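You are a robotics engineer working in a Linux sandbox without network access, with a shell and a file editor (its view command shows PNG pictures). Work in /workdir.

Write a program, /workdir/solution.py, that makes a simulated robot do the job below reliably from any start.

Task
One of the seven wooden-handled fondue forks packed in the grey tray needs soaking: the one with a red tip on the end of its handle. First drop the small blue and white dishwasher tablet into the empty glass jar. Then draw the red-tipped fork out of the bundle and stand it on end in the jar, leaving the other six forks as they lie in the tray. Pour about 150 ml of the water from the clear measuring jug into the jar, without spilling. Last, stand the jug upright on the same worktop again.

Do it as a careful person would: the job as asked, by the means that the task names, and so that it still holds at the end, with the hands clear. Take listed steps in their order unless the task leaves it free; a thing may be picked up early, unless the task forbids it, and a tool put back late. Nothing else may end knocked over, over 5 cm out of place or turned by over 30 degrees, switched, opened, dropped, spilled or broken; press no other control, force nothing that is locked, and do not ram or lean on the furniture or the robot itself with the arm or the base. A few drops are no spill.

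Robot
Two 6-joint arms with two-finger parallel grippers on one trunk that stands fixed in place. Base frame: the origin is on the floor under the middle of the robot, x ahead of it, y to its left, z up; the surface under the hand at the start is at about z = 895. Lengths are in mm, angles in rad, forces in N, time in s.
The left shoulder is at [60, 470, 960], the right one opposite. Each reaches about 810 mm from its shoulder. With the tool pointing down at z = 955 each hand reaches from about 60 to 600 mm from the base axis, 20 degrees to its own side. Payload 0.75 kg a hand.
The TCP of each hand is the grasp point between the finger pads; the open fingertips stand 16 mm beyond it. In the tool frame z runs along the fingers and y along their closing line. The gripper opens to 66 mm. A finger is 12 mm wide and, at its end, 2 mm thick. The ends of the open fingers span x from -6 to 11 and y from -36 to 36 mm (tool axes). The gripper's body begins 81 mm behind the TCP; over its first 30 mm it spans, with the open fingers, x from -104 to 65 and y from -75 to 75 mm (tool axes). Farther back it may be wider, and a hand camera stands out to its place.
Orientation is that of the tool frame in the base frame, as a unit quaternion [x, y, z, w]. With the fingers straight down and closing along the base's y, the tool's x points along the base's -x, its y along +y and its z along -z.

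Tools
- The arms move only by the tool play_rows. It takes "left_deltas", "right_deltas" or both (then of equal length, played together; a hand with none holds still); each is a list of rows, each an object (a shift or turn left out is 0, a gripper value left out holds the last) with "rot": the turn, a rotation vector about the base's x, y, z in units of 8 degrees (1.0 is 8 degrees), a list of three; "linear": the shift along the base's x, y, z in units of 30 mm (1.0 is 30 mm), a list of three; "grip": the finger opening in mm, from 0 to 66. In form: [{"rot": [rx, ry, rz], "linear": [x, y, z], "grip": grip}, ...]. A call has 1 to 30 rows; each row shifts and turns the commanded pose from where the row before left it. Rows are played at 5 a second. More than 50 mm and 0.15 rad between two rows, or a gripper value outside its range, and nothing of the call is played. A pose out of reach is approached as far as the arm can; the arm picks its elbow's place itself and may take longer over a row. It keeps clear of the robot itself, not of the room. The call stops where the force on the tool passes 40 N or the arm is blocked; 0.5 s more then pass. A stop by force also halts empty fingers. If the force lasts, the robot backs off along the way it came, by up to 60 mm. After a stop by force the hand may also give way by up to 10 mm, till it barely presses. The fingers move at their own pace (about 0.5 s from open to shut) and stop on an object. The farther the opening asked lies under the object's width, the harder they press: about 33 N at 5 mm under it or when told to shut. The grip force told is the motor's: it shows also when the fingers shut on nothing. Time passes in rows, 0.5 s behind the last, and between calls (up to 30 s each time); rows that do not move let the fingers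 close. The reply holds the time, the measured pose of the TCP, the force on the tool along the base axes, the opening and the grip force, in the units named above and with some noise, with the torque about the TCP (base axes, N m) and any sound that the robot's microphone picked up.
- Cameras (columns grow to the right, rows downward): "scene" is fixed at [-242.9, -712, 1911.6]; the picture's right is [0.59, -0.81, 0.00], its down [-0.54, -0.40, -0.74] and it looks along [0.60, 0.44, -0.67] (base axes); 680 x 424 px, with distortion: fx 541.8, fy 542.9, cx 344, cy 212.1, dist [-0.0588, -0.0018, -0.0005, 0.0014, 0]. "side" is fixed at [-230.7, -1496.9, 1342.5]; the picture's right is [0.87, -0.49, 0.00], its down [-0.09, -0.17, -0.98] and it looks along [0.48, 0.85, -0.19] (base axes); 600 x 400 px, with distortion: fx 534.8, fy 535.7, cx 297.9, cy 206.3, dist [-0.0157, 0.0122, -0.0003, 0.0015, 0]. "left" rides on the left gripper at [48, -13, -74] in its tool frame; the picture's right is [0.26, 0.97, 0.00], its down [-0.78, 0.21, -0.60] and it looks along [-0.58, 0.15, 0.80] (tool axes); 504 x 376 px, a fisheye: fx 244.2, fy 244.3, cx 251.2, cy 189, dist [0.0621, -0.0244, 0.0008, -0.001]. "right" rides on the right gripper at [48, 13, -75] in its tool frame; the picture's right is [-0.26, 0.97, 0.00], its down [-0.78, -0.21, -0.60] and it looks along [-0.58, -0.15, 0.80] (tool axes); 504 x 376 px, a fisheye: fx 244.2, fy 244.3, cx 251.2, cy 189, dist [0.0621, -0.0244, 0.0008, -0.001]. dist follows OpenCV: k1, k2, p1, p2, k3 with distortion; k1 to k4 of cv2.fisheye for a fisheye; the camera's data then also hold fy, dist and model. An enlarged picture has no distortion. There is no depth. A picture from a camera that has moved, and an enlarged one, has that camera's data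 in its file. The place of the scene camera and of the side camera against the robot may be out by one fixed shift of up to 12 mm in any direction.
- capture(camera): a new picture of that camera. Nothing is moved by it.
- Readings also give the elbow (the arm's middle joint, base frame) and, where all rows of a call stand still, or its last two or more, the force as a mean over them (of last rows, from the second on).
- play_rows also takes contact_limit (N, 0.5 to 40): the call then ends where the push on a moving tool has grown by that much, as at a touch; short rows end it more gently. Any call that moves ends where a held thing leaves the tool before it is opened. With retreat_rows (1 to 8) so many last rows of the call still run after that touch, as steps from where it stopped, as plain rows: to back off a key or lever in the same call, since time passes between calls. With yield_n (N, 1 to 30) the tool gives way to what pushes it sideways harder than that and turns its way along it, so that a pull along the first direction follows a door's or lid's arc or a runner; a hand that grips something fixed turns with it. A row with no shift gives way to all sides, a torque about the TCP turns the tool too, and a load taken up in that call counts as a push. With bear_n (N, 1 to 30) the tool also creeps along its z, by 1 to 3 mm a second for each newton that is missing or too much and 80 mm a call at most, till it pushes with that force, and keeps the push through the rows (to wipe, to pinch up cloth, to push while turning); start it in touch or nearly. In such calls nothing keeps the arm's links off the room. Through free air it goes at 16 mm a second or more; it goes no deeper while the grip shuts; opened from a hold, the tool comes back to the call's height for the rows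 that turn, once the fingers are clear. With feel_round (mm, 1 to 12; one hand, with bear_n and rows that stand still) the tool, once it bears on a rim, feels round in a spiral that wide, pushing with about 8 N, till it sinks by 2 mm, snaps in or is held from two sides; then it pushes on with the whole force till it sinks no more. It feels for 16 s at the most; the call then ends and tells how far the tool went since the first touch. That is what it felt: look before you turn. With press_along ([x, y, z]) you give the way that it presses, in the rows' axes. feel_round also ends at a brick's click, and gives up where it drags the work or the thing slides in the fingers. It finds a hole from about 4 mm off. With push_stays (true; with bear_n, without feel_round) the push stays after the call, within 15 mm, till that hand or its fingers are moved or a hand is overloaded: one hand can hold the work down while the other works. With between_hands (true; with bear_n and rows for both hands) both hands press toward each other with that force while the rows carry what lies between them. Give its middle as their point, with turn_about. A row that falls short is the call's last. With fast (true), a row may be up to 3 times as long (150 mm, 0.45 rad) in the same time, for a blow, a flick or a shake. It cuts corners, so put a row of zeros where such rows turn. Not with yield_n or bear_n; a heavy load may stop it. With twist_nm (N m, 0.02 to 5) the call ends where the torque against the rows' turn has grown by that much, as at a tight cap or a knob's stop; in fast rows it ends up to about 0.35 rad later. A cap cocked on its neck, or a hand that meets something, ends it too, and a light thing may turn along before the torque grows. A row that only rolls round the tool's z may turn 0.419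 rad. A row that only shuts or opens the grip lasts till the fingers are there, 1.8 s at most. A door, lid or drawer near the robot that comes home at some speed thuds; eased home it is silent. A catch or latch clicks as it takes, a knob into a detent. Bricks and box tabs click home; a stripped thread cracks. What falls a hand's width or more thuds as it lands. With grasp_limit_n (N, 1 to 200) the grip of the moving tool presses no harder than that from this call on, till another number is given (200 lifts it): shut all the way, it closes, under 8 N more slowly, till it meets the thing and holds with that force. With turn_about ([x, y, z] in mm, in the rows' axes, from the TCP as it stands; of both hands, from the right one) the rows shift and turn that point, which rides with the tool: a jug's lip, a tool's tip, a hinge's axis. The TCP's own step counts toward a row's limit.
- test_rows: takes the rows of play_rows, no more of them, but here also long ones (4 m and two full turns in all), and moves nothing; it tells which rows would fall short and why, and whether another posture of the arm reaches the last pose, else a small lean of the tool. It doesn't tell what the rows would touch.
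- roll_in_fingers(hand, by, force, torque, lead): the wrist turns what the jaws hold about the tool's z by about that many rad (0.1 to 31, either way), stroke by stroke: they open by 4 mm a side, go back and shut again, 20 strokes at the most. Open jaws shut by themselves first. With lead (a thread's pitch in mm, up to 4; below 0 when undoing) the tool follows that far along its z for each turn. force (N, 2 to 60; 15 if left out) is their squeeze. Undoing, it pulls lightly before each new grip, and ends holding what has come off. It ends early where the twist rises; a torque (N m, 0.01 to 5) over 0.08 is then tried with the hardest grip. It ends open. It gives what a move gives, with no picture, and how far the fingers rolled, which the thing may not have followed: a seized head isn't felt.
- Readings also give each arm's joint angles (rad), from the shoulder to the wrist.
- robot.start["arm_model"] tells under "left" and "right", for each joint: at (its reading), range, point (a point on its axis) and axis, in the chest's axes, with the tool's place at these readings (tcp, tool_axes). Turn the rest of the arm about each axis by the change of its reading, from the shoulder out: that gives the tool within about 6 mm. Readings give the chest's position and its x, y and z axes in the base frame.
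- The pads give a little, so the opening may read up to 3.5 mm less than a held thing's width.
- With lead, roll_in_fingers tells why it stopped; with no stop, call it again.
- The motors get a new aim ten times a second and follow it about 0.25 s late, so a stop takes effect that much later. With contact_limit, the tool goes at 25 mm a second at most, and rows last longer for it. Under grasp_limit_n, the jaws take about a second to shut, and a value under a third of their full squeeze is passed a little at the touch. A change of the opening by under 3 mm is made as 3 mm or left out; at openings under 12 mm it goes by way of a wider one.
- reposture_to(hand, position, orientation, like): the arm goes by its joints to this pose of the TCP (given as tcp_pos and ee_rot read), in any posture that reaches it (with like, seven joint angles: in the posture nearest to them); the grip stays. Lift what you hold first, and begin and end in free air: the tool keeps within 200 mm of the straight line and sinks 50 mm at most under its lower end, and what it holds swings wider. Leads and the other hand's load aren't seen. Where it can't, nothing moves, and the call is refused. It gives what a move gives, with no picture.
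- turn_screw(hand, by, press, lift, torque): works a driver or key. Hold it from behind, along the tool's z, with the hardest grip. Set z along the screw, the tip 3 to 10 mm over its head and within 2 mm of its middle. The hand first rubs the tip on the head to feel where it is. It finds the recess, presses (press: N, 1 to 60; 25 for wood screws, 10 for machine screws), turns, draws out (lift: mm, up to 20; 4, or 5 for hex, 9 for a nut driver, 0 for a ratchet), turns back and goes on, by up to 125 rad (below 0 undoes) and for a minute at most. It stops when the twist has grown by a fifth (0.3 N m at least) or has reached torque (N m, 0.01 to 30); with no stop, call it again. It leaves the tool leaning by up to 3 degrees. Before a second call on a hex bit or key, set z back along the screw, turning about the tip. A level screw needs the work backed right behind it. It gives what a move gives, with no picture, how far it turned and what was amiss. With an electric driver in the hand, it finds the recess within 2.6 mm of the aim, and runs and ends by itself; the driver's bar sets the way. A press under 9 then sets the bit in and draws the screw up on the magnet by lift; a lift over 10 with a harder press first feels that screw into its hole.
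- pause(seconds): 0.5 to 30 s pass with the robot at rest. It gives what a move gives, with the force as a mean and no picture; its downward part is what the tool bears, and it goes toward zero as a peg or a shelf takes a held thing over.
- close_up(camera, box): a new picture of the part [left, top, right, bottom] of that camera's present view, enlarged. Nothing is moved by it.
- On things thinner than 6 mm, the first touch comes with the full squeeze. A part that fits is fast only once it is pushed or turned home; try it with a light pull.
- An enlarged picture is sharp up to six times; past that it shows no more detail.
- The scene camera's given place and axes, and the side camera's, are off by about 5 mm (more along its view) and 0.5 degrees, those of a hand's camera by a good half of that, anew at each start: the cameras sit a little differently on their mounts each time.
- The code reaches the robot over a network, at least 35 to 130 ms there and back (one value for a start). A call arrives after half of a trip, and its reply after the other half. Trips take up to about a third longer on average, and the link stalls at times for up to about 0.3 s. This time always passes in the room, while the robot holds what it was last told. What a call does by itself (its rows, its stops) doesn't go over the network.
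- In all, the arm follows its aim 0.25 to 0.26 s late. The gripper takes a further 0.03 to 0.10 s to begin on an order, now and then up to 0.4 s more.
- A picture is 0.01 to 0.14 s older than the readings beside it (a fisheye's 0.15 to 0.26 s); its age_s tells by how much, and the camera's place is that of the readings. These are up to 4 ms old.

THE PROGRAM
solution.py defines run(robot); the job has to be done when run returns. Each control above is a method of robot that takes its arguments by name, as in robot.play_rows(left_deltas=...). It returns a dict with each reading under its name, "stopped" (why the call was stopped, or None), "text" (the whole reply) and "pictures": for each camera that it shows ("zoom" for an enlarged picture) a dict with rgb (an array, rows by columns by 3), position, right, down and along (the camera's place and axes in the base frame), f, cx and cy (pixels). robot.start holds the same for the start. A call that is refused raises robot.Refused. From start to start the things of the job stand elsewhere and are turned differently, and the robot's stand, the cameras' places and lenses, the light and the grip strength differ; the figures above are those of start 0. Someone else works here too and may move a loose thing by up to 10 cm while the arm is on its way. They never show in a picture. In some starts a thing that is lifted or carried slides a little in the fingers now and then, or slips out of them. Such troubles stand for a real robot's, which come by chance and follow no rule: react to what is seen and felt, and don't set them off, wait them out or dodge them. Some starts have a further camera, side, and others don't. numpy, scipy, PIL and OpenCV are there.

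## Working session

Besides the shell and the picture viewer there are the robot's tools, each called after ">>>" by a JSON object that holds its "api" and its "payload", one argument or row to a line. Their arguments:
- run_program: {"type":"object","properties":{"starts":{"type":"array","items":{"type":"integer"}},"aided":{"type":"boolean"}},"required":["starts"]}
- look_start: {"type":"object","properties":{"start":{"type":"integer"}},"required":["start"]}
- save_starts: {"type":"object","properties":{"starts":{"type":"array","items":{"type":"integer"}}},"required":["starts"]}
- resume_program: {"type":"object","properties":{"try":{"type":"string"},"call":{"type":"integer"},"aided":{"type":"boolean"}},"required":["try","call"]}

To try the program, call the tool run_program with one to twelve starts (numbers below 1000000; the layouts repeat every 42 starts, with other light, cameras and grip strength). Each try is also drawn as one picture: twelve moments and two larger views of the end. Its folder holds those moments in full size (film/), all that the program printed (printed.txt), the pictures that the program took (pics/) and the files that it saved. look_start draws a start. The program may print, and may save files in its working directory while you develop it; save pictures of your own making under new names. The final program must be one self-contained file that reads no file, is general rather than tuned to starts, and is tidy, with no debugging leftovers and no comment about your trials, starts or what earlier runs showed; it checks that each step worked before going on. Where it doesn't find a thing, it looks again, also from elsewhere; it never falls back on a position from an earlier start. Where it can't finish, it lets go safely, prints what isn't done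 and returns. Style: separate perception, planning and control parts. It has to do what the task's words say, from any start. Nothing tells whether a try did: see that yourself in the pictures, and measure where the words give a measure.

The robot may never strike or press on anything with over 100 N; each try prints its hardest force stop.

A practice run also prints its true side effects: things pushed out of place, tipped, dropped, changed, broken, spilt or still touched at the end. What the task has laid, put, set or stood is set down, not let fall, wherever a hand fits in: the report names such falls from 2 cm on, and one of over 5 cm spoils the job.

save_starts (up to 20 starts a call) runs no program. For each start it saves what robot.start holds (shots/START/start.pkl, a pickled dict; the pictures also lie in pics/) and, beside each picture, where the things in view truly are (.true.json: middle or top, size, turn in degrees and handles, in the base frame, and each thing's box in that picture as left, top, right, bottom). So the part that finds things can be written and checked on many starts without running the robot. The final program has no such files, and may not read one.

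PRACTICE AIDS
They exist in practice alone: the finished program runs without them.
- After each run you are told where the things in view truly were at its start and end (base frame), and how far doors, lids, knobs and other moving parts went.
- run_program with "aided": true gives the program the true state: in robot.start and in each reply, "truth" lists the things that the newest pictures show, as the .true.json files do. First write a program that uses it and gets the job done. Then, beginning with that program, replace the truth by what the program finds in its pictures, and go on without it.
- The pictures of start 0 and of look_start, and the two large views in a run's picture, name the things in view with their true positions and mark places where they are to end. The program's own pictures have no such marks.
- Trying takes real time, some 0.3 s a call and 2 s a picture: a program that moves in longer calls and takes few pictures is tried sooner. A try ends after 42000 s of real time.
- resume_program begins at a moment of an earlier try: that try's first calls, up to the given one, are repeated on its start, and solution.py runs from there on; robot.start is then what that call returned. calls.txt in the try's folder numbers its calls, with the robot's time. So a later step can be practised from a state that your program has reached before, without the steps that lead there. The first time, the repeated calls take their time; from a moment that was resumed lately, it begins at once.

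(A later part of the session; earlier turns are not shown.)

```bash
cd /workdir && cat parts/a_geometry.py parts/b_outline.py; cat dev/env.py
```

```text
import copy
from collections import Counter, defaultdict

import cv2
import numpy as np
from scipy import ndimage, optimize
from scipy.sparse import csgraph
from scipy.spatial.transform import Rotation

# ======================================================================================
# Geometry: poses are 4 x 4 matrices, lengths mm, angles rad
# ======================================================================================

X, Y, Z = np.eye(3)
DEG = np.pi / 180


def unit(v):
    v = np.asarray(v, float)
    return v / np.linalg.norm(v, axis=-1, keepdims=True)


def wrap(a):
    return (a + np.pi) % (2 * np.pi) - np.pi


def heading(yaw):
    return np.array([np.cos(yaw), np.sin(yaw), 0.0])


def rotation(vector):
    return cv2.Rodrigues(np.asarray(vector, float).reshape(3, 1))[0]


def rotvec(R):
    return Rotation.from_matrix(R).as_rotvec()


def pose(R=None, p=(0, 0, 0)):
    T = np.eye(4)
    if R is not None:
        T[:3, :3] = R
    T[:3, 3] = p
    return T


def inverse(T):
    return pose(T[:3, :3].T, -T[:3, :3].T @ T[:3, 3])


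def apply(T, points):
    return np.asarray(points, float) @ T[:3, :3].T + T[:3, 3]


def shifted(T, shift):
    return pose(T[:3, :3], T[:3, 3] + shift)


def turned(T, vector, about):
    R = rotation(vector)
    return pose(R @ T[:3, :3], about + R @ (T[:3, 3] - about))


def nudged(T, six):
    """T shifted by six[:3] and turned about its own origin by six[3:], in the outer axes."""
    return pose(rotation(six[3:]) @ T[:3, :3], T[:3, 3] + six[:3])


def difference(A, B):
    """The six numbers that nudge B into A."""
    return np.r_[A[:3, 3] - B[:3, 3], rotvec(A[:3, :3] @ B[:3, :3].T)]


def apart(A, B):
    return np.linalg.norm(A[:3, 3] - B[:3, 3])


def between(A, B, t):
    return nudged(A, t * difference(B, A))


def tool_axes(along, closing):
    """The tool's rotation with its fingers along one direction and closing near another."""
    z = unit(along)
    y = unit(closing - (closing @ z) * z)
    return np.column_stack([np.cross(y, z), y, z])


def tool_facing(yaw, lean):
    """Fingers down and leaning out towards yaw, with the camera looking that way."""
    return tool_axes(np.sin(lean) * heading(yaw) - np.cos(lean) * Z, heading(yaw + np.pi / 2))


class Kinematics:
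    """One arm: waist, shoulder, elbow and a spherical wrist, measured off the robot's arm model."""

    def __init__(self, model, chest):
        used = [0, 1, 3, 4, 5, 6]
        point = np.array(model["point"])[used] + chest
        axis = np.array(model["axis"])[used]
        at = np.array(model["at"])[used]
        self.sign = np.array([1, 0, 0, 1, 0, 1]) * np.sign(axis[0, 2]) + np.array([0, 1, 1, 0, 1, 0])
        self.low, self.high = np.array(model["range"])[used].T
        self.shoulder = point[1]
        upper, fore = point[2] - point[1], point[4] - point[2]
        self.upper, self.fore = np.linalg.norm(upper), np.linalg.norm(fore)
        self.hand = np.linalg.norm(np.array(model["tcp"]) + chest - point[4])
        out = heading(at[0] * self.sign[0])
        self.upper_zero = np.arctan2(upper @ out, upper[2]) - at[1]
        self.fore_zero = np.arctan2(fore @ out, fore[2]) - at[1] - at[2]

    def from_reading(self, angles):
        return np.array(angles, float)[[0, 1, 3, 4, 5, 6]] * self.sign

    @staticmethod
    def about(axis, angle):
        c, s = np.cos(angle), np.sin(angle)
        R = np.zeros(np.shape(angle) + (3, 3))
        i, j = (axis + 1) % 3, (axis + 2) % 3
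        R[..., axis, axis], R[..., i, i], R[..., j, j], R[..., i, j], R[..., j, i] = 1, c, c, -s, s
        return R

    def chain(self, q):
        """Elbow, wrist, tool pose and joint axes for joint angles of shape (..., 6)."""
        q = np.asarray(q, float)
        waist = self.about(2, q[..., 0])
        upper = waist @ self.about(1, q[..., 1] + self.upper_zero)
        fore = waist @ self.about(1, q[..., 1] + q[..., 2] + self.fore_zero)
        rolled = fore @ self.about(2, q[..., 3])
        R = rolled @ self.about(1, q[..., 4]) @ self.about(2, q[..., 5])
        elbow = self.shoulder + self.upper * upper[..., 2]
        wrist = elbow + self.fore * fore[..., 2]
        T = np.zeros(q.shape[:-1] + (4, 4))
        T[..., :3, :3], T[..., :3, 3], T[..., 3, 3] = R, wrist + self.hand * R[..., 2], 1
        axes = np.stack([waist[..., 2], waist[..., 1], waist[..., 1], fore[..., 2], rolled[..., 1], R[..., 2]], -2)
        return elbow, wrist, T, axes

    def forward(self, q):
        return self.chain(q)[2]

    def solve(self, T, flip=False):
        """Elbow-up joint angles for poses (..., 4, 4); NaN where the wrist is out of reach."""
        R = T[..., :3, :3]
        w = T[..., :3, 3] - self.hand * R[..., 2] - self.shoulder
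        q = np.zeros(w.shape[:-1] + (6,))
        q[..., 0] = np.arctan2(w[..., 1], w[..., 0])
        d = np.linalg.norm(w, axis=-1)
        with np.errstate(invalid="ignore"):
            bend = np.arccos((d * d - self.upper ** 2 - self.fore ** 2) / (2 * self.upper * self.fore))
        lean = np.arccos(w[..., 2] / d) - np.arctan2(self.fore * np.sin(bend), self.upper + self.fore * np.cos(bend))
        q[..., 1] = lean - self.upper_zero
        q[..., 2] = lean + bend - self.fore_zero - q[..., 1]
        M = np.swapaxes(self.about(2, q[..., 0]) @ self.about(1, lean + bend), -1, -2) @ R
        s = -1 if flip else 1
        q[..., 3] = np.arctan2(s * M[..., 1, 2], s * M[..., 0, 2])
        q[..., 4] = s * np.arccos(np.clip(M[..., 2, 2], -1, 1))
        q[..., 5] = np.arctan2(s * M[..., 2, 1], -s * M[..., 2, 0])
        return q

    def track(self, poses, q):
        """Joint angles along poses (n, 4, 4), each nearest to the one before, beginning near q."""
        both = np.stack([self.solve(poses), self.solve(poses, flip=True)], 1)
        path = []
        for pair in both:
            steps = wrap(pair - q)
            q = q + steps[np.argmin(np.abs(steps).sum(1))]
            path.append(q)

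    def slack(self, q):
        """The least distance to a joint's end, in rad; negative where there is no solution."""
        room = np.minimum(q - self.low, self.high - q)
        room[..., 2] = np.minimum(room[..., 2], q[..., 2] + self.fore_zero - self.upper_zero)
        return np.nan_to_num(room.min(-1), nan=-1.0)


NO_BALLS = np.zeros((0, 4))  # bodies are arrays of balls (x, y, z, radius)


def unhidden(eye, points, body):
    """Which points are seen from eye past a body."""
    ahead = unit(points - eye) @ (body[:, :3] - eye).T
    along = np.clip(ahead, 0, np.linalg.norm(points - eye, axis=1, keepdims=True))
    return np.all(((body[:, :3] - eye) ** 2).sum(1) - 2 * along * ahead + along ** 2 > body[:, 3] ** 2, 1)


class Camera:
    """A picture with its lens, the pose of the camera that took it, and the parts of the robot that may hide things."""

    def __init__(self, shot, screens=NO_BALLS):
        self.screens = screens
        self.rgb = np.array(shot["rgb"], np.float32)
        axes = np.column_stack([shot["right"], shot["down"], shot["along"]])
        self.told = pose(Rotation.from_matrix(axes).as_matrix(), shot["position"])
        self.T = self.told.copy()
        self.focal = np.array([shot["f"], shot.get("fy", shot["f"])], float)
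        self.centre = np.array([shot["cx"], shot["cy"]], float)
        self.fisheye = shot.get("model") == "fisheye"
        self.dist = np.array(shot.get("dist", np.zeros(5)), float)
        self.size = np.array(self.rgb.shape[1::-1])

    @property
    def position(self):
        return self.T[:3, 3]

    def _bend(self, theta):
        t, k = theta * theta, self.dist
        return theta * (1 + t * (k[0] + t * (k[1] + t * (k[2] + t * k[3]))))

    def _distort(self, xy):
        x, y = xy[..., 0], xy[..., 1]
        k1, k2, p1, p2, k3 = self.dist
        r = np.minimum(x * x + y * y, 1.5)
        g = 1 + r * (k1 + r * (k2 + r * k3))
        return np.stack([x * g + 2 * p1 * x * y + p2 * (r + 2 * x * x), y * g + p1 * (r + 2 * y * y) + 2 * p2 * x * y], -1)

    def project(self, points, T=None):
        T = self.T if T is None else T
        c = (np.asarray(points, float) - T[:3, 3]) @ T[:3, :3]
        if self.fisheye:
            r = np.maximum(np.hypot(c[..., 0], c[..., 1]), 1e-9)
            xy = c[..., :2] * (self._bend(np.minimum(np.arctan2(r, c[..., 2]), 1.45)) / r)[..., None]
        else:
            xy = self._distort(c[..., :2] / np.maximum(c[..., 2:], 1e-3))
        return xy * self.focal + self.centre

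    def own_rays(self, pixels):
        """Unit rays through pixels, in the camera's axes."""
        seen = (np.asarray(pixels, float) - self.centre) / self.focal
        if self.fisheye:
            r = np.maximum(np.linalg.norm(seen, axis=-1, keepdims=True), 1e-9)
            theta = r.copy()
            for _ in range(6):
                theta += r - self._bend(theta)
            return np.concatenate([seen / r * np.sin(theta), np.cos(theta)], -1)
        xy = seen.copy()
        for _ in range(6):
            xy += seen - self._distort(xy)
        return unit(np.concatenate([xy, np.ones_like(xy[..., :1])], -1))

    def rays(self, pixels):
        return self.own_rays(pixels) @ self.T[:3, :3].T

    def on_level(self, pixels, z):
        d = self.rays(pixels)
        return self.position + d * ((z - self.position[2]) / np.minimum(d[..., 2], -1e-3))[..., None]

    def sees(self, pixels, margin=2):
        inside = np.all((pixels >= margin) & (pixels <= self.size - 1 - margin), -1)
        if self.fisheye:
            inside &= np.linalg.norm((pixels - self.centre) / self.focal, axis=-1) < 1.06
        return inside

    def shows(self, points):
        """Which points lie in the picture and are not behind the robot."""
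        return self.sees(self.project(points), 4) & unhidden(self.position, points, self.screens)


# ======================================================================================
# Perception: fitting the outline of a known shape to pictures
# ======================================================================================


def sample(image, pixels):
    """The picture's values at pixels of any shape (..., 2)."""
    flat = np.asarray(pixels, np.float32).reshape(-1, 2)
    rows = np.resize(flat, (len(flat) // 1024 + 1, 1024, 2))
    values = cv2.remap(image, rows, None, cv2.INTER_LINEAR, borderMode=cv2.BORDER_REPLICATE)
    return values.reshape((-1,) + image.shape[2:])[:len(flat)].reshape(pixels.shape[:-1] + image.shape[2:])


def strokes(points, length=None):
    """A polyline as short straight pieces, shape (n, 2, 3)."""
    points = np.asarray(points, float)
    if length:
        parts = [np.linspace(a, b, max(round(np.linalg.norm(b - a) / length), 1), endpoint=False)
                 for a, b in zip(points, points[1:])]
        points = np.concatenate(parts + [points[-1:]])
    return np.stack([points[:-1], points[1:]], 1)


def edge_evidence(camera, ends, offsets, depth):
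    """How much the picture differs between the two sides of each stroke, moved sideways by offsets."""
    tangent = ends[:, 1] - ends[:, 0]
    normal = unit(tangent[:, ::-1] * [1, -1] + 1e-9)
    step = offsets[1] - offsets[0]
    n = max(int(round(depth / step)), 2)
    across = offsets[0] + (np.arange(len(offsets) + 2 * n - 1) - n + 0.5) * step
    along = np.linspace(0.04, 0.96, 12)
    pixels = (ends[:, None, None, 0] + across[None, :, None, None] * normal[:, None, None]
              + along[None, None, :, None] * tangent[:, None, None])
    values = sample(camera.rgb, pixels).astype(float)
    channels = np.stack([values.mean(-1), values[..., 0] - values[..., 2]], -1)
    floor = np.array([3.0, 3.0]) ** 2
    sums = [np.cumsum(np.pad((channels ** k).mean(2), ((0, 0), (1, 0), (0, 0))), 1) for k in (1, 2)]
    mean, square = [(s[:, n:] - s[:, :-n]) / n for s in sums]
    spread = np.maximum(square - mean ** 2, 0) + floor
    both = (spread[:, n:] + spread[:, :-n]) / 2 + (mean[:, n:] - mean[:, :-n]) ** 2 / 4
    score = (np.log(both) - np.log(spread[:, n:] * spread[:, :-n]) / 2).sum(-1)
    score[~camera.sees(pixels[:, n:-n + 1, 6], 3)] = 0
    return score, normal


def fit_outline(outline, cameras, start, spread, reaches, depth=3.0):
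    """Adjust the numbers of a shape till its outline lies on edges in the pictures.

    outline(numbers, camera) gives strokes in space; it is searched for within each of reaches
    (mm) in turn. Returns the numbers and the mean evidence under each picture's strokes.
    """
    start, spread = np.array(start, float), np.array(spread, float)
    numbers = start.copy()
    for reach in reaches:
        grid = np.linspace(-reach, reach, 2 * int(np.clip(reach * 3, 8, 30)) + 1)
        scores, slopes, owner = [], [], []
        for index, camera in enumerate(cameras):
            space = outline(numbers, camera)
            ends = camera.project(space)
            scale = camera.focal[0] / np.median(np.linalg.norm(space[:, 0] - camera.position, axis=1))
            score, normal = edge_evidence(camera, ends, grid * scale, max(depth * scale, 2.5))
            moved = [camera.project(outline(numbers + 0.01 * d, camera)) - ends for d in np.diag(spread)]
            used = camera.shows(space.mean(1))
            slopes.append((np.einsum("pnek,nk->np", moved, normal) / (0.02 * scale))[used])
            scores.append(np.sqrt(np.maximum(score[used], 0)))
            owner.append(np.full(used.sum(), index))
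        score, slope, owner = np.concatenate(scores), np.concatenate(slopes), np.concatenate(owner)
        if len(score) < 4:
            return numbers, np.zeros(len(cameras))
        step, drawn = np.zeros(len(start)), (numbers - start) / spread
        for width in np.repeat(np.geomspace(reach * 0.7, max(reach / 8, 0.5), 6), 4):
            near = np.exp(-0.5 * ((grid - (slope @ step)[:, None]) / width) ** 2)
            odds = near * np.exp(6 * np.minimum(score, 1.5))
            total = odds.sum(1) + 1e-9
            trust = total / (total + 20 * near.sum(1) + 1e-9) / max(width / 2, 0.5) ** 2
            aim = odds @ grid / total
            step = np.linalg.solve((slope.T * trust) @ slope + np.eye(len(start)), (slope.T * trust) @ aim - drawn)
        numbers = numbers + step * spread
    near = np.abs(grid - (slope @ step)[:, None]) < 0.8
    under = (score * near).max(1)
    return numbers, np.array([under[owner == i].mean() if (owner == i).any() else 0.0 for i in range(len(cameras))])
import sys,glob,pickle,json,os
import numpy as np
np.set_printoptions(suppress=True,linewidth=160,precision=2)
sys.path.insert(0,'/workdir/dev')
for _f in sorted(glob.glob('/workdir/parts/*.py')): exec(compile(open(_f).read(),_f,'exec'))
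from mont import mont
from plot import plot
def start_of(s): return pickle.load(open(f'/workdir/shots/{s}/start.pkl','rb'))
_st=start_of(0)
KIN={h:Kinematics(_st['arm_model'][h],np.array(_st['chest position'],float)) for h in('left','right')}
def load_rec(run):
    log=pickle.load(open(f'/workdir/runs/{run}/rec.pkl','rb'))
    for n,k,r in log:
        for p in r.get('pictures',{}).values(): p['rgb']=cv2.imdecode(p['rgb'],1)
    return log
def cam_of(d):
    c=Camera.__new__(Camera); c.screens=NO_BALLS; c.__dict__.update(d); c.rgb=c.rgb.astype(np.float32); return c
def views(run): return [cam_of(d) for d in pickle.load(open(f'/workdir/runs/{run}/views.pkl','rb'))]
SURVEYS=[42,85,129,176,227,273,317,361,409,459]
def layout(s):
    th={}
    for k in (s%42,s%42+42,s%42+84):
      for f in glob.glob(f'/workdir/shots/{k}/pics/*.true.json'):
        for t in json.load(open(f))['things']:
            if t['name']=='right worktop' or 'centre' in t: th.setdefault(t['name'],[]).append(t)
    L={}; g=lambda n:th[n][0]
    t=g('dishwasher tablet'); L['tablet']=np.r_[t['centre'][:2],t['yaw']*DEG]
    L['jar']=np.array(g('empty jar')['centre'][:2])
    t=g('measuring jug'); L['jug']=np.r_[np.array(t['centre'][:2])+23.5*heading(t['yaw']*DEG)[:2],t['yaw']*DEG]
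    L['fork']=np.array(g('fondue fork')['centre'][:2]); L['tray']=L['fork']-[0,3]
    w=g('right worktop')['top']; L['x0']=w[0]-200; L['dy']=w[1]+250
    return L
class Replay:
    """Plays a recorded try back to the code, offline."""
    class Refused(Exception): pass
    class End(BaseException): pass
    def __init__(s,run): s.log=load_rec(run); s.start=s.log[0][2]; s.i=0
    def __getattr__(s,n):
        def f(**k):
            s.i+=1
            if s.i>=len(s.log): raise Replay.End()
            e=s.log[s.i]; assert e[0]==n,(s.i,e[0],n); s.last=e[2]; return e[2]
        return f
class FakeArm:
    def __init__(s,h):
        s.side=h; s.kinematics=KIN[h]; s.mount=inverse(pose(Rotation.from_quat(_st[h+'_ee_rot']).as_matrix(),_st[h+'_tcp_pos']))@Camera(_st['pictures'][h]).T
        s.q=Eyes.posture(s,*Eyes.PARK)
def fake_scene(s):
    L=layout(s); front,cov=pickle.load(open('/workdir/runs/018_start459/room.pkl','rb')); c=map_cells(10); R=layout(459)
    cov=cov&~((c[...,0]<front+330)&(c[...,1]<R['dy']+320))&(np.linalg.norm(c-R['jug'][:2]-[30,-10],axis=-1)>85)
    cov=ndimage.shift(cov,[round((L['x0']-280)/10),round((L['dy']+100)/10)],order=0,mode='nearest')
    cov|=(np.abs(c-L['tray'])<[83,128]).all(-1)
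    way=np.array([0,-np.cos(7*DEG),-np.sin(7*DEG)])
    return Scene([FakeArm('right'),FakeArm('left')],L['x0'],cov,standing(*L['tablet']+[0,0,np.pi/2],7),pose(tool_axes(way,Z),np.r_[L['fork'],917]-123*way),standing(*L['jar']),standing(*L['jug']))
def spy(run,*fns):
    for s in pickle.load(open(f'/workdir/runs/{run}/spy.pkl','rb')):
        if not fns or s['fn'] in fns:
            s['cams']=[cam_of(dict(d,rgb=cv2.imdecode(d['rgb'],1))) for d in s['cams']]; yield s
def lines(c,sets):
    im=np.ascontiguousarray(c.rgb.clip(0,255).astype(np.uint8))
    for shape,T,col in sets:
        P=apply(T,shape(apply(inverse(T),c.position))); v=c.shows(P.mean(1))
        for a,b in c.project(P[v]): cv2.line(im,tuple(np.round(a*16).astype(int)),tuple(np.round((a+(b-a)*0.5)*16).astype(int)),col,1,cv2.LINE_AA,4)
    return im
def scene_from(cams,dropped=True):
    import io,contextlib
    j=Job.__new__(Job); j.arms=[FakeArm('right'),FakeArm('left')]; j.tablet_dropped=dropped; j.levels=[]; j.water=None
    with contextlib.redirect_stdout(io.StringIO()): j.take_in(cams)
    return j.scene
def all_looks(*pats):
    """(name, start, cameras) of recorded look-overs."""
    for p in pats or ('018','032','033','034'):
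        for d in sorted(glob.glob(f'/workdir/runs/{p}*')):
            run=d.split('/')[-1]; s=int(run.split('start')[1])
            if os.path.exists(d+'/views.pkl'): yield run,s,views(run)
            elif os.path.exists(d+'/spy.pkl'):
                for x in spy(run,'find_vessels'): yield run+':%d'%x['i'],s,x['cams']
```

```bash
cd /workdir && cat parts/d_things.py
```

```text
# ======================================================================================
# Perception: the things of the job. A vessel's frame is at the middle of its foot, z upward,
# and the jug's spout lies along x. The tablet's is at its middle, z towards its blue face;
# the fork's is at its red tip, z towards the prongs.
# ======================================================================================

TABLET_SIZE = np.array([36.0, 26.0, 14.0])
JAR_HEIGHT, JAR_FLOOR, JAR_MOUTH = 125.0, 6.0, 35.0
JAR_PROFILE = np.array([(43, 2), (44, 10), (44, 97), (38, 110), (38, JAR_HEIGHT)])  # radius, height
JUG_HEIGHT = 140.0
JUG_PROFILE = np.array([(43, 1), (48, JUG_HEIGHT)])
JUG_HANDLE = np.array([(-52, 0, 118.7), (-73, 0, 117.5), (-83, 0, 114), (-88, 0, 105), (-87.3, 0, 87),
                       (-86.7, 0, 68), (-86, 0, 50), (-82, 0, 40), (-73, 0, 34.5), (-50, 0, 30)])
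HANDLE_RADIUS = 6.2
FORK_LENGTH, FORK_HANDLE, FORK_RADIUS = 246.0, 100.0, 5.0
TRAY_RIM = 30.0
SURE = 0.95  # the evidence under an outline that shows a vessel is there


def standing(x, y, yaw=0.0, height=0.0):
    return pose(rotation(yaw * Z), on_top([x, y], height))


def yaw_of(T):
    return np.arctan2(T[1, 0], T[0, 0])


def ring(radius, height, angles):
    return np.stack(np.broadcast_arrays(radius * np.cos(angles), radius * np.sin(angles), height), -1)


def facing_arc(eye, radius, height, half=70 * DEG, count=8):
    """The part of a level circle that faces the eye."""
    return strokes(ring(radius, height, np.arctan2(eye[1], eye[0]) + np.linspace(-half, half, count + 1)))


def vessel_outline(profile, eye):
    """Flanks, rim and foot of a round vessel, as seen from eye in its own frame."""
    heights = np.linspace(profile[0, 1] + 4, profile[-1, 1], 9)
    radii = np.interp(heights, profile[:, 1], profile[:, 0])
    bearing, aside = np.arctan2(eye[1], eye[0]), np.arccos(np.minimum(radii / np.hypot(*eye[:2]), 0.9))
    flanks = [strokes(ring(radii, heights, bearing + side * aside)) for side in (-1, 1)]
    return np.concatenate(flanks + [strokes(ring(*profile[-1], np.linspace(0.4, 2 * np.pi - 0.4, 19))),
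                                    facing_arc(eye, *profile[0])])


def tube_outline(line, radius, eye):
    """The two flanks of a round bar along a line of points."""
    pieces = strokes(line)
    aside = radius * unit(np.cross(pieces[:, 1] - pieces[:, 0], pieces.mean(1) - eye))[:, None]
    return np.concatenate([pieces + aside, pieces - aside])


def jar_outline(eye):
    return vessel_outline(JAR_PROFILE, eye)


def jug_body_outline(eye):
    return vessel_outline(JUG_PROFILE, eye)


def jug_outline(eye):
    return np.concatenate([jug_body_outline(eye), tube_outline(JUG_HANDLE, HANDLE_RADIUS, eye)])


def tablet_outline(eye):
    """The tablet's border, and the seam between its two colours."""
    half, lines = TABLET_SIZE / 2 - 0.4, []
    for along, a, b in ((X, Y, Z), (Y, Z, X), (Z, X, Y)):
        corners = np.array([a + b, a - b, b - a, -a - b]) * half
        aside = unit(corners - eye) @ np.cross(along, eye)
        lines += [(corners[np.argmin(aside)], along), (corners[np.argmax(aside)], along)]
    lines += [(np.sign(eye) * half * X, Y), (np.sign(eye) * half * Y, X)]
    return np.concatenate([strokes(middle + np.outer(np.linspace(-0.8, 0.8, 3), along * half)) for middle, along in lines])


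def fork_outline(eye):
    across = unit(np.cross(Z, eye)) * FORK_RADIUS * 0.7
    ends = [[[*across[:2], z], [*-across[:2], z]] for z in (0.0, 10.0)]
    return np.concatenate([tube_outline(np.outer(np.linspace(2, FORK_HANDLE - 5, 9), Z), FORK_RADIUS, eye), ends])


def fit_thing(shape, T, cameras, shift, turn, reaches, depth=3.0, about=(0, 0, 0)):
    """Refine a thing's pose, doubtful by shift (mm) and turn (rad) along the base's axes; also the evidence."""
    spread = np.r_[np.broadcast_to(shift, 3), np.broadcast_to(turn, 3)].astype(float)
    free, pivot = spread > 0, pose(p=about)

    def moved(numbers):
        six = np.zeros(6)
        six[free] = numbers
        return nudged(T @ pivot, six) @ inverse(pivot)

    def outline(numbers, camera):
        P = moved(numbers)
        return apply(P, shape(apply(inverse(P), camera.position)))

    cameras = [c for c in cameras if c.shows(outline(0 * spread[free], c).mean(1)).mean() > 0.3]
    if not cameras:
        return T, 0.0
    numbers, evidence = fit_outline(outline, cameras, 0 * spread[free], spread[free], reaches, depth)
    return moved(numbers), float(np.mean(np.sort(evidence)[::-1][:len(evidence) // 2 + 1]))


def grid(low, high, step):
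    return np.stack(np.meshgrid(*[np.arange(a, b, step) for a, b in zip(low, high)]), -1).reshape(-1, 2)


def peaks(points, scores, apart, count):
    """The best points, no two of them near each other."""
    chosen = []
    while len(chosen) < count and len(points):
        chosen.append(points[np.argmax(scores)])
        far = np.linalg.norm(points - chosen[-1], axis=1) > apart
        points, scores = points[far], scores[far]
    return chosen


def veiled_places(covers, places, count):
    """Those of some places where something round, pale and of a jar's size dims the worktop's speckle."""
    turn = np.r_[np.linspace(-90, 90, 7), [-90, 90] * 3, np.linspace(90, 270, 7)] * DEG
    height = np.r_[np.zeros(7), np.repeat([30, 60, 90], 2), np.full(7, 120)]
    scores = np.zeros(len(places))
    for cover in covers:
        eye = cover.eye
        angles = np.arctan2(eye[1] - places[:, 1], eye[0] - places[:, 0])[:, None] + turn

        def behind(layer, radius):
            points = on_top(places)[:, None] + ring(radius, height, angles)
            ground = eye + (points - eye) * ((eye[2] - TOP) / np.maximum(eye[2] - points[..., 2], 1))[..., None]
            return sample(np.pad(layer[1:-1, 1:-1].astype(np.float32), 1), (ground[..., :2] - MAP_FROM)[..., ::-1])

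        inside = behind(cover.bare, 32) + behind(cover.bare, 12)
        scores += (behind(cover.bare, 57) * behind(cover.veiled, 32) - 0.5 * inside).sum(1)
    return peaks(places[scores > 0], scores[scores > 0], 50, count)


def handle_evidence(camera, jugs):
    """For each of some poses of the jug in one place: how well a pale bar with two edges shows where its handle would be."""
    eye = apply(inverse(jugs[0]), camera.position)
    wall = apply(jugs[0], np.concatenate([facing_arc(eye, 46, height).mean(1) for height in (80, 100, 120)]))
    if camera.shows(wall).sum() < 4:
        return np.zeros(len(jugs))
    pale = np.median(sample(camera.rgb, camera.project(wall[camera.shows(wall)])), 0)
    flanks = np.array([apply(T, tube_outline(JUG_HANDLE, HANDLE_RADIUS, apply(inverse(T), camera.position))) for T in jugs])
    scale = camera.focal[0] / np.linalg.norm(eye - 70 * Z)
    edges = edge_evidence(camera, camera.project(flanks.reshape(-1, 2, 3)), np.linspace(-2, 2, 7) * scale, max(4 * scale, 2.5))[0]
    edges = np.minimum(np.sqrt(np.maximum(edges.max(1), 0)), 1.2).reshape(len(jugs), 2, -1).min(1)
    pieces = strokes(JUG_HANDLE)
    bar = np.array([apply(T, np.linspace(pieces[:, 0], pieces[:, 1], 7, axis=1)[:, 1:-1]) for T in jugs])
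    colour = sample(camera.rgb, camera.project(bar)) / pale
    milky = np.clip((colour.min(-1) - np.ptp(colour, axis=-1) - 0.55) / 0.2, -1, 1).mean(-1)
    shown = camera.shows(bar.mean(2).reshape(-1, 3)).reshape(milky.shape)
    return (milky * np.where(milky > 0, edges, 0.5) * shown).mean(1)


def vessel_fits(shape, places, cameras):
    """(evidence, pose) of a round vessel fitted at each place, the best first."""
    fits = [fit_thing(shape, standing(*xy), cameras, (8, 8, 0), 0, (16, 6, 3))[::-1] for xy in places]
    return sorted(fits, key=lambda fit: -fit[0])


def with_handle(body, cameras):
    """The jug's whole pose, given that of its round body."""
    jugs = [standing(*body[:2, 3], yaw) for yaw in np.arange(0, 360, 4) * DEG]
    T = jugs[np.argmax(np.sum([handle_evidence(camera, jugs) for camera in cameras], 0))]
    return fit_thing(jug_outline, T, cameras, (2, 2, 0), (0, 0, 0.1), (5, 2))[0]


def find_vessels(cameras, covers):
    """The jar and the jug, anywhere on the worktop; None for both if one is missing."""
    places = veiled_places(covers, grid([250, -430], [720, 340], 6), 5)
    pairs = [(min(a, b), a + b, jar, jug) for a, jar in vessel_fits(jar_outline, places, cameras)
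             for b, jug in vessel_fits(jug_body_outline, places, cameras) if np.linalg.norm(jar[:2, 3] - jug[:2, 3]) > 80]
    weaker, _, jar, jug = max(pairs, key=lambda pair: pair[1], default=(0, 0, None, None))
    return (jar, with_handle(jug, cameras)) if weaker > SURE else (None, None)


def refind_vessel(shape, last, other, cameras):
    """A vessel that stood at last and may have been moved a hand's width, though not onto the other; or None."""
    evidence, T = vessel_fits(shape, [last[:2, 3]], cameras)[0]
    print("      refind", round(evidence, 2), (T[:2, 3] - last[:2, 3]).round(1).tolist())  #DBG
    if evidence < SURE + 0.1:
        places = last[:2, 3] + grid([-126, -126], [127, 127], 6)
        places = places[np.linalg.norm(places - other[:2, 3], axis=1) > 80]
        fits = vessel_fits(shape, veiled_places(map(Cover, cameras), places, 3), cameras)
        print("         others", [(round(e, 2), (T[:2, 3] - last[:2, 3]).round(1).tolist()) for e, T in fits[:2]])  #DBG
        if fits and fits[0][0] > evidence + 0.1:
            evidence, T = fits[0]
    return T if evidence > SURE - 0.1 else None


def held_jug(expected, tool, cameras):
    """The jug in the fingers, where it may have slid or swung round; or None. A large change has to be seen clearly."""
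    def fit(start):
        T, evidence = fit_thing(jug_outline, start, cameras, 2.5, 0.08, (10, 5, 2), about=apply(inverse(expected), tool[:3, 3]))
        change = difference(inverse(T) @ tool, inverse(expected) @ tool)
        return evidence - np.linalg.norm(change[:3]) / 300 - np.linalg.norm(change[3:]) / 4, T

    fits = [fit(expected)]
    if fits[0][0] < SURE:
        for swivel, swing in grid([-30, -30], [31, 31], 15) * DEG:
            T = turned(expected, swing * tool[:3, 1], tool[:3, 3])
            fits += [fit(turned(T @ pose(p=-slide * Z), swivel * T[:3, 2], tool[:3, 3])) for slide in (0, 18)]
    score, T = max(fits, key=lambda fit: fit[0])
    print("      held", round(score, 2), len(fits), (difference(inverse(expected) @ T, np.eye(4)) * [1, 1, 1, 57, 57, 57]).round().astype(int), "tilt", round(np.arccos(T[2, 2]) / DEG, 1))  #DBG
    return T if score > SURE - 0.12 else None


def patches(mask):
    """The pixels of each connected part of a mask."""
    _, labels, stats, _ = cv2.connectedComponentsWithStats(mask.astype(np.uint8))
    return [np.argwhere(labels == label)[:, ::-1] for label in np.flatnonzero(stats[1:, cv2.CC_STAT_AREA] >= 6) + 1]


def sightings(camera, mask, least, most):
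    """(eye, ray, area) of each patch of a mask on the worktop with an area between least and most (mm2)."""
    found = []
    for pixels in patches(mask):
        point = camera.on_level(pixels, TOP + 20).mean(0)
        area = len(pixels) * (np.linalg.norm(point - camera.position) / camera.focal[0]) ** 2
        if least < area < most and camera.sees(pixels).all() and np.all(np.abs(point[:2] - [450, -50]) < [330, 560]):
            found.append((camera.position, unit(point - camera.position), area))
    return found


def meetings(sights, heights, within):
    """The points in which two or more lines of sight meet, the best seen first.

    They lie at one of some heights over the worktop; at the first, unless the lines tell otherwise.
    """
    heights = np.array(heights, float)[:, None]
    while len(sights) > 1:
        eyes, rays, areas = map(np.array, zip(*sights))
        points = eyes + rays * ((TOP + heights - eyes[:, 2]) / rays[:, 2])[..., None]
        votes = np.maximum(1 - (np.linalg.norm(np.cross(points[:, :, None] - eyes, rays), axis=-1) / within) ** 2, 0)
        weights = (votes @ np.sqrt(areas)) * (votes.sum(-1) > 1.3) * (1 - np.abs(heights - heights[0]) / 1000)
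        if not weights.any():
            return
        level, seed = np.unravel_index(np.argmax(weights), weights.shape)
        yield np.average(points[level], 0, votes[level, seed])
        sights = [sight for sight, vote in zip(sights, votes[level, seed]) if vote == 0]


def channels(camera):
    return np.moveaxis(blur(camera.rgb, 0.7) + 8, -1, 0)


def blue_mask(camera):
    r, g, b = channels(camera)
    return (b > 1.3 * r) & (g > 1.12 * r) & (b > g) & (g > 0.6 * b) & (b > 70)


def tablet_likeness(tablets, cameras):
    """For each of many poses, up to 1: how well the tablet's blue, and its white where that faces up, fit the pictures."""
    steps = (-0.8, -0.27, 0.27, 0.8)
    spots = np.array([np.roll([side, u, v], k) for k in range(3) for side in (-1, 1) for u in steps for v in steps])
    areas = TABLET_SIZE.prod() / (np.abs(np.trunc(spots)) @ TABLET_SIZE) / 16
    points, normals = [np.einsum("nij,mj->nmi", tablets[:, :3, :3], v) for v in (spots * TABLET_SIZE / 2, np.trunc(spots))]
    blue, white = spots[:, 2] > 0, (spots[:, 2] < 0) & (normals[..., 2] > 0.7)
    middle, disc, scores = tablets[:, :3, 3].mean(0), grid([-34, -34], [35, 35], 2), []
    for camera in cameras:
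        if camera.shows(middle[None])[0]:
            pixels, mask = camera.project(points + tablets[:, None, :3, 3]), blue_mask(camera).astype(np.float32)
            around = middle + disc[np.linalg.norm(disc, axis=1) < 34] @ tool_axes(middle - camera.position, X)[:, :2].T
            all_blue = 4 * sample(mask, camera.project(around)).sum()
            shown = np.maximum(normals @ unit(camera.position - middle), 0) * areas
            found = np.minimum((shown * blue * sample(mask, pixels)).sum(-1), all_blue)
            found += (shown * white * sample(np.clip((channels(camera).min(0) - 140) / 30, 0, 1) * (1 - mask), pixels)).sum(-1)
            scores.append(2 * found / ((shown * (blue + 2 * white)).sum(-1) + all_blue + 30))
    return np.mean(np.sort(scores, 0)[len(scores) // 3:], 0) if scores else np.zeros(len(tablets))


def tablet_about(middle, cameras):
    """The likeness and the pose of the tablet near a point: on any of its faces, on the worktop or on something low."""
    fits = []
    for turn, size in ((0 * X, 14), (np.pi * X, 14), (np.pi / 2 * X, 26), (np.pi / 2 * Y, 36)):
        raised = middle[2] - TOP > size / 2 + 12
        tablets = np.array([standing(*xy, yaw, middle[2] - TOP - 2 if raised else size / 2) @ pose(rotation(turn))
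                            for xy in middle[:2] + grid([-12, -12], [13, 13], 4) for yaw in np.arange(0, 360, 15) * DEG])
        T = tablets[np.argmax(tablet_likeness(tablets, cameras))]
        T = fit_thing(tablet_outline, T, cameras, (3, 3, 3 * raised), (0.1 * raised, 0.1 * raised, 0.2), (4, 2, 1.5), 2.0)[0]
        fits.append((tablet_likeness(T[None], cameras)[0] - size / 500, T))
    print("      tablet likeness", [round(float(fit[0]), 2) for fit in fits], (middle - TOP * Z).round())  #DBG
    return max(fits, key=lambda fit: fit[0])


def find_tablet(cameras, jar):
    """The tablet outside the jar, or None."""
    sights = [sight for camera in cameras for sight in sightings(camera, blue_mask(camera), 70, 1700)]
    fits = [tablet_about(middle, cameras) for middle in meetings(sights, [11, *range(4, 56, 3)], 22)
            if np.linalg.norm(middle[:2] - jar[:2, 3]) > 48]
    likeness, T = max(fits, key=lambda fit: fit[0], default=(0, None))
    return T if likeness > 0.6 else None


def refind_tablet(last, cameras):
    """The tablet from near by; None if it no longer lies as it did."""
    tablets = np.array([nudged(last, np.r_[xy, 0, 0, 0, yaw]) for xy in grid([-18, -18], [19, 19], 3) for yaw in np.arange(-90, 90, 15) * DEG])
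    T = tablets[np.argmax(tablet_likeness(tablets, cameras))]
    T = fit_thing(tablet_outline, T, cameras, (3, 3, 0), (0, 0, 0.2), (4, 2, 1.5), 2.0)[0]
    print("      tablet again", tablet_likeness(T[None], cameras).round(2), (difference(T, last) * [1, 1, 1, 57, 57, 57]).round(1))  #DBG
    unmoved = apart(T, last) < 14 and abs(difference(T, last)[5]) < 25 * DEG
    return T if unmoved and tablet_likeness(T[None], cameras)[0] > 0.5 else None


def tablet_in(jar, cameras):
    """Where on the jar's floor the tablet lies, either side up, in the jar's frame; or None."""
    places = grid([-22, -22], [23, 23], 2)
    places = np.pad(places[np.linalg.norm(places, axis=1) < 23], ((0, 0), (0, 1)))
    turn = np.arange(8) * np.pi / 4
    lump = np.concatenate([ring(11, JAR_FLOOR + 3, turn), ring(11, JAR_FLOOR + 12, turn), ring(4, JAR_FLOOR + 8, turn)])
    shares = []
    for camera in cameras:
        pixels = camera.project(apply(jar, places[:, None] + lump))
        if camera.sees(pixels).all():
            colour = blur(camera.rgb, 1.5 * camera.focal[0] / np.linalg.norm(jar[:3, 3] - camera.position)) + 8
            floor = camera.project(apply(jar, ring(36, np.array([[10], [25]]), np.arange(24) * np.pi / 12)))
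            seen = sample(colour, pixels) / np.median(sample(colour, floor), (0, 1))
            shares.append((((seen[..., 2] > 1.2 * seen[..., 0]) & (seen[..., 2] > 1)) | (seen.min(-1) > 1.22)).mean(1))
    print("      tablet shares", [round(float(s.max()), 2) for s in shares])  #DBG
    showing = [share for share in shares if share.max() > 0.7]
    if 2 * len(showing) <= len(shares):
        return None
    share = np.mean(showing, 0)
    return places[share > share.max() - 0.05].mean(0)


def red_mask(camera):
    r, g, b = channels(camera)
    return (r > 1.75 * g) & (b > 0.8 * g) & (r > 60)


def red_misses(camera, tips):
    """How far each of some points lies from the nearest line of sight to something small and red."""
    sight = tips - camera.position
    misses = np.full(len(tips), np.inf)
    for pixels in patches(red_mask(camera)):
        area = len(pixels) * (np.linalg.norm(sight, axis=1) / camera.focal[0]) ** 2
        miss = np.linalg.norm(np.cross(sight, camera.rays(pixels.mean(0))), axis=1)
        misses = np.where((area > 15) & (area < 300), np.minimum(misses, miss), misses)
    return misses


def fork_from(tip, slopes, cameras):
    """The fork with its red tip at a point: it lies the way, at one of some slopes, in which a strip of wood shows."""
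    ways = np.array([ring(np.cos(slope), np.sin(slope), np.arange(0, 360, 1.5) * DEG) for slope in slopes])
    lines, wood = tip + ways[..., None, :] * np.arange(10, FORK_HANDLE - 10, 3)[:, None], np.zeros(ways.shape[:2])
    for camera in cameras:
        r, _, b = channels(camera)
        aside = 8 * unit(np.cross(ways, tip - camera.position))[..., None, :]
        pixels = camera.project([lines, lines + aside, lines - aside])
        middle, *flanks = sample(np.clip(r - 1.15 * b, 0, 30), pixels)
        wood += ((middle - 0.4 * sum(flanks)) * camera.sees(pixels).all(0)).mean(-1)
    wood = ndimage.gaussian_filter1d(wood, 1.5, mode="wrap")
    print("      wood", wood.max(1).round())  #DBG
    way = ways.reshape(-1, 3)[np.argmax(wood * np.r_[1, np.full(len(slopes) - 1, 0.8)][:, None])]
    T = pose(tool_axes(way, Z), tip - 4.5 * way - Z)
    return fit_thing(fork_outline, T, cameras, (2, 2, 1), (0.01, 0.01, 0.03), (3, 1.5), 2.0)[0]


def find_fork(cameras):
    """The red-tipped fork where it lies, most likely with its prongs down at the worktop's level; or None."""
    sights = [sight for camera in cameras for sight in sightings(camera, red_mask(camera), 25, 300)]
    tip = next(meetings(sights, [TRAY_RIM + 6, *range(4, 60)], 8), None)
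    return None if tip is None else fork_from(tip, np.arcsin((TOP + np.array([6, 30, 55]) - tip[2]) / FORK_LENGTH), cameras)


def refind_fork(last, cameras):
    """The fork from near by, at the height at which it lay; or None."""
    sights = [sight for camera in cameras for sight in sightings(camera, red_mask(camera), 25, 300)]
    tip = next(meetings(sights, [apply(last, 4.5 * Z)[2] - TOP + 1], 8), None)
    return None if tip is None else fork_from(tip, [np.arcsin(last[2, 2])], cameras)


def held_fork(expected, cameras):
    """The fork in the fingers, where it may have slid or swivelled a little; None if its red tip is not there."""
    slides = np.arange(-30, 31.0)
    misses = np.min([red_misses(camera, apply(expected, np.outer(slides + 4.5, Z))) for camera in cameras[:2]], 0)
    if misses.min() > 6:
        return None
    T = expected @ pose(p=slides[np.argmin(misses)] * Z)
    return fit_thing(fork_outline, T, cameras, 2, 0.06, (6, 3, 1.5), 2.0, about=FORK_HANDLE / 2 * Z)[0]


def leaning_fork(yaw, lean):
    """The fork in the jar's frame, with its prongs on the floor and its stem on the rim."""
    up = np.sin(lean) * heading(yaw) + np.cos(lean) * Z
    prongs = (JAR_MOUTH - 2) * heading(yaw) + JAR_HEIGHT * Z - up * (JAR_HEIGHT - JAR_FLOOR) / up[2]
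    return pose(tool_axes(-up, heading(yaw + np.pi / 2)), prongs + FORK_LENGTH * up)


def standing_fork(jar, cameras):
    """How the fork leans in the jar, in the jar's frame; None unless several pictures show its red tip up there."""
    forks = np.array([leaning_fork(yaw, lean) for yaw, lean in grid([0, 2], [360, 35], 3) * DEG])
    tips = apply(jar, forks[:, :3, 3] + 4.5 * forks[:, :3, 2])
    votes = np.sum([np.maximum(1 - (red_misses(camera, tips) / 25) ** 2, 0) for camera in cameras], 0)
    print("      standing votes", votes.max().round(2), len(cameras))  #DBG
    return forks[np.argmax(votes)] if votes.max() > 2.3 else None
```

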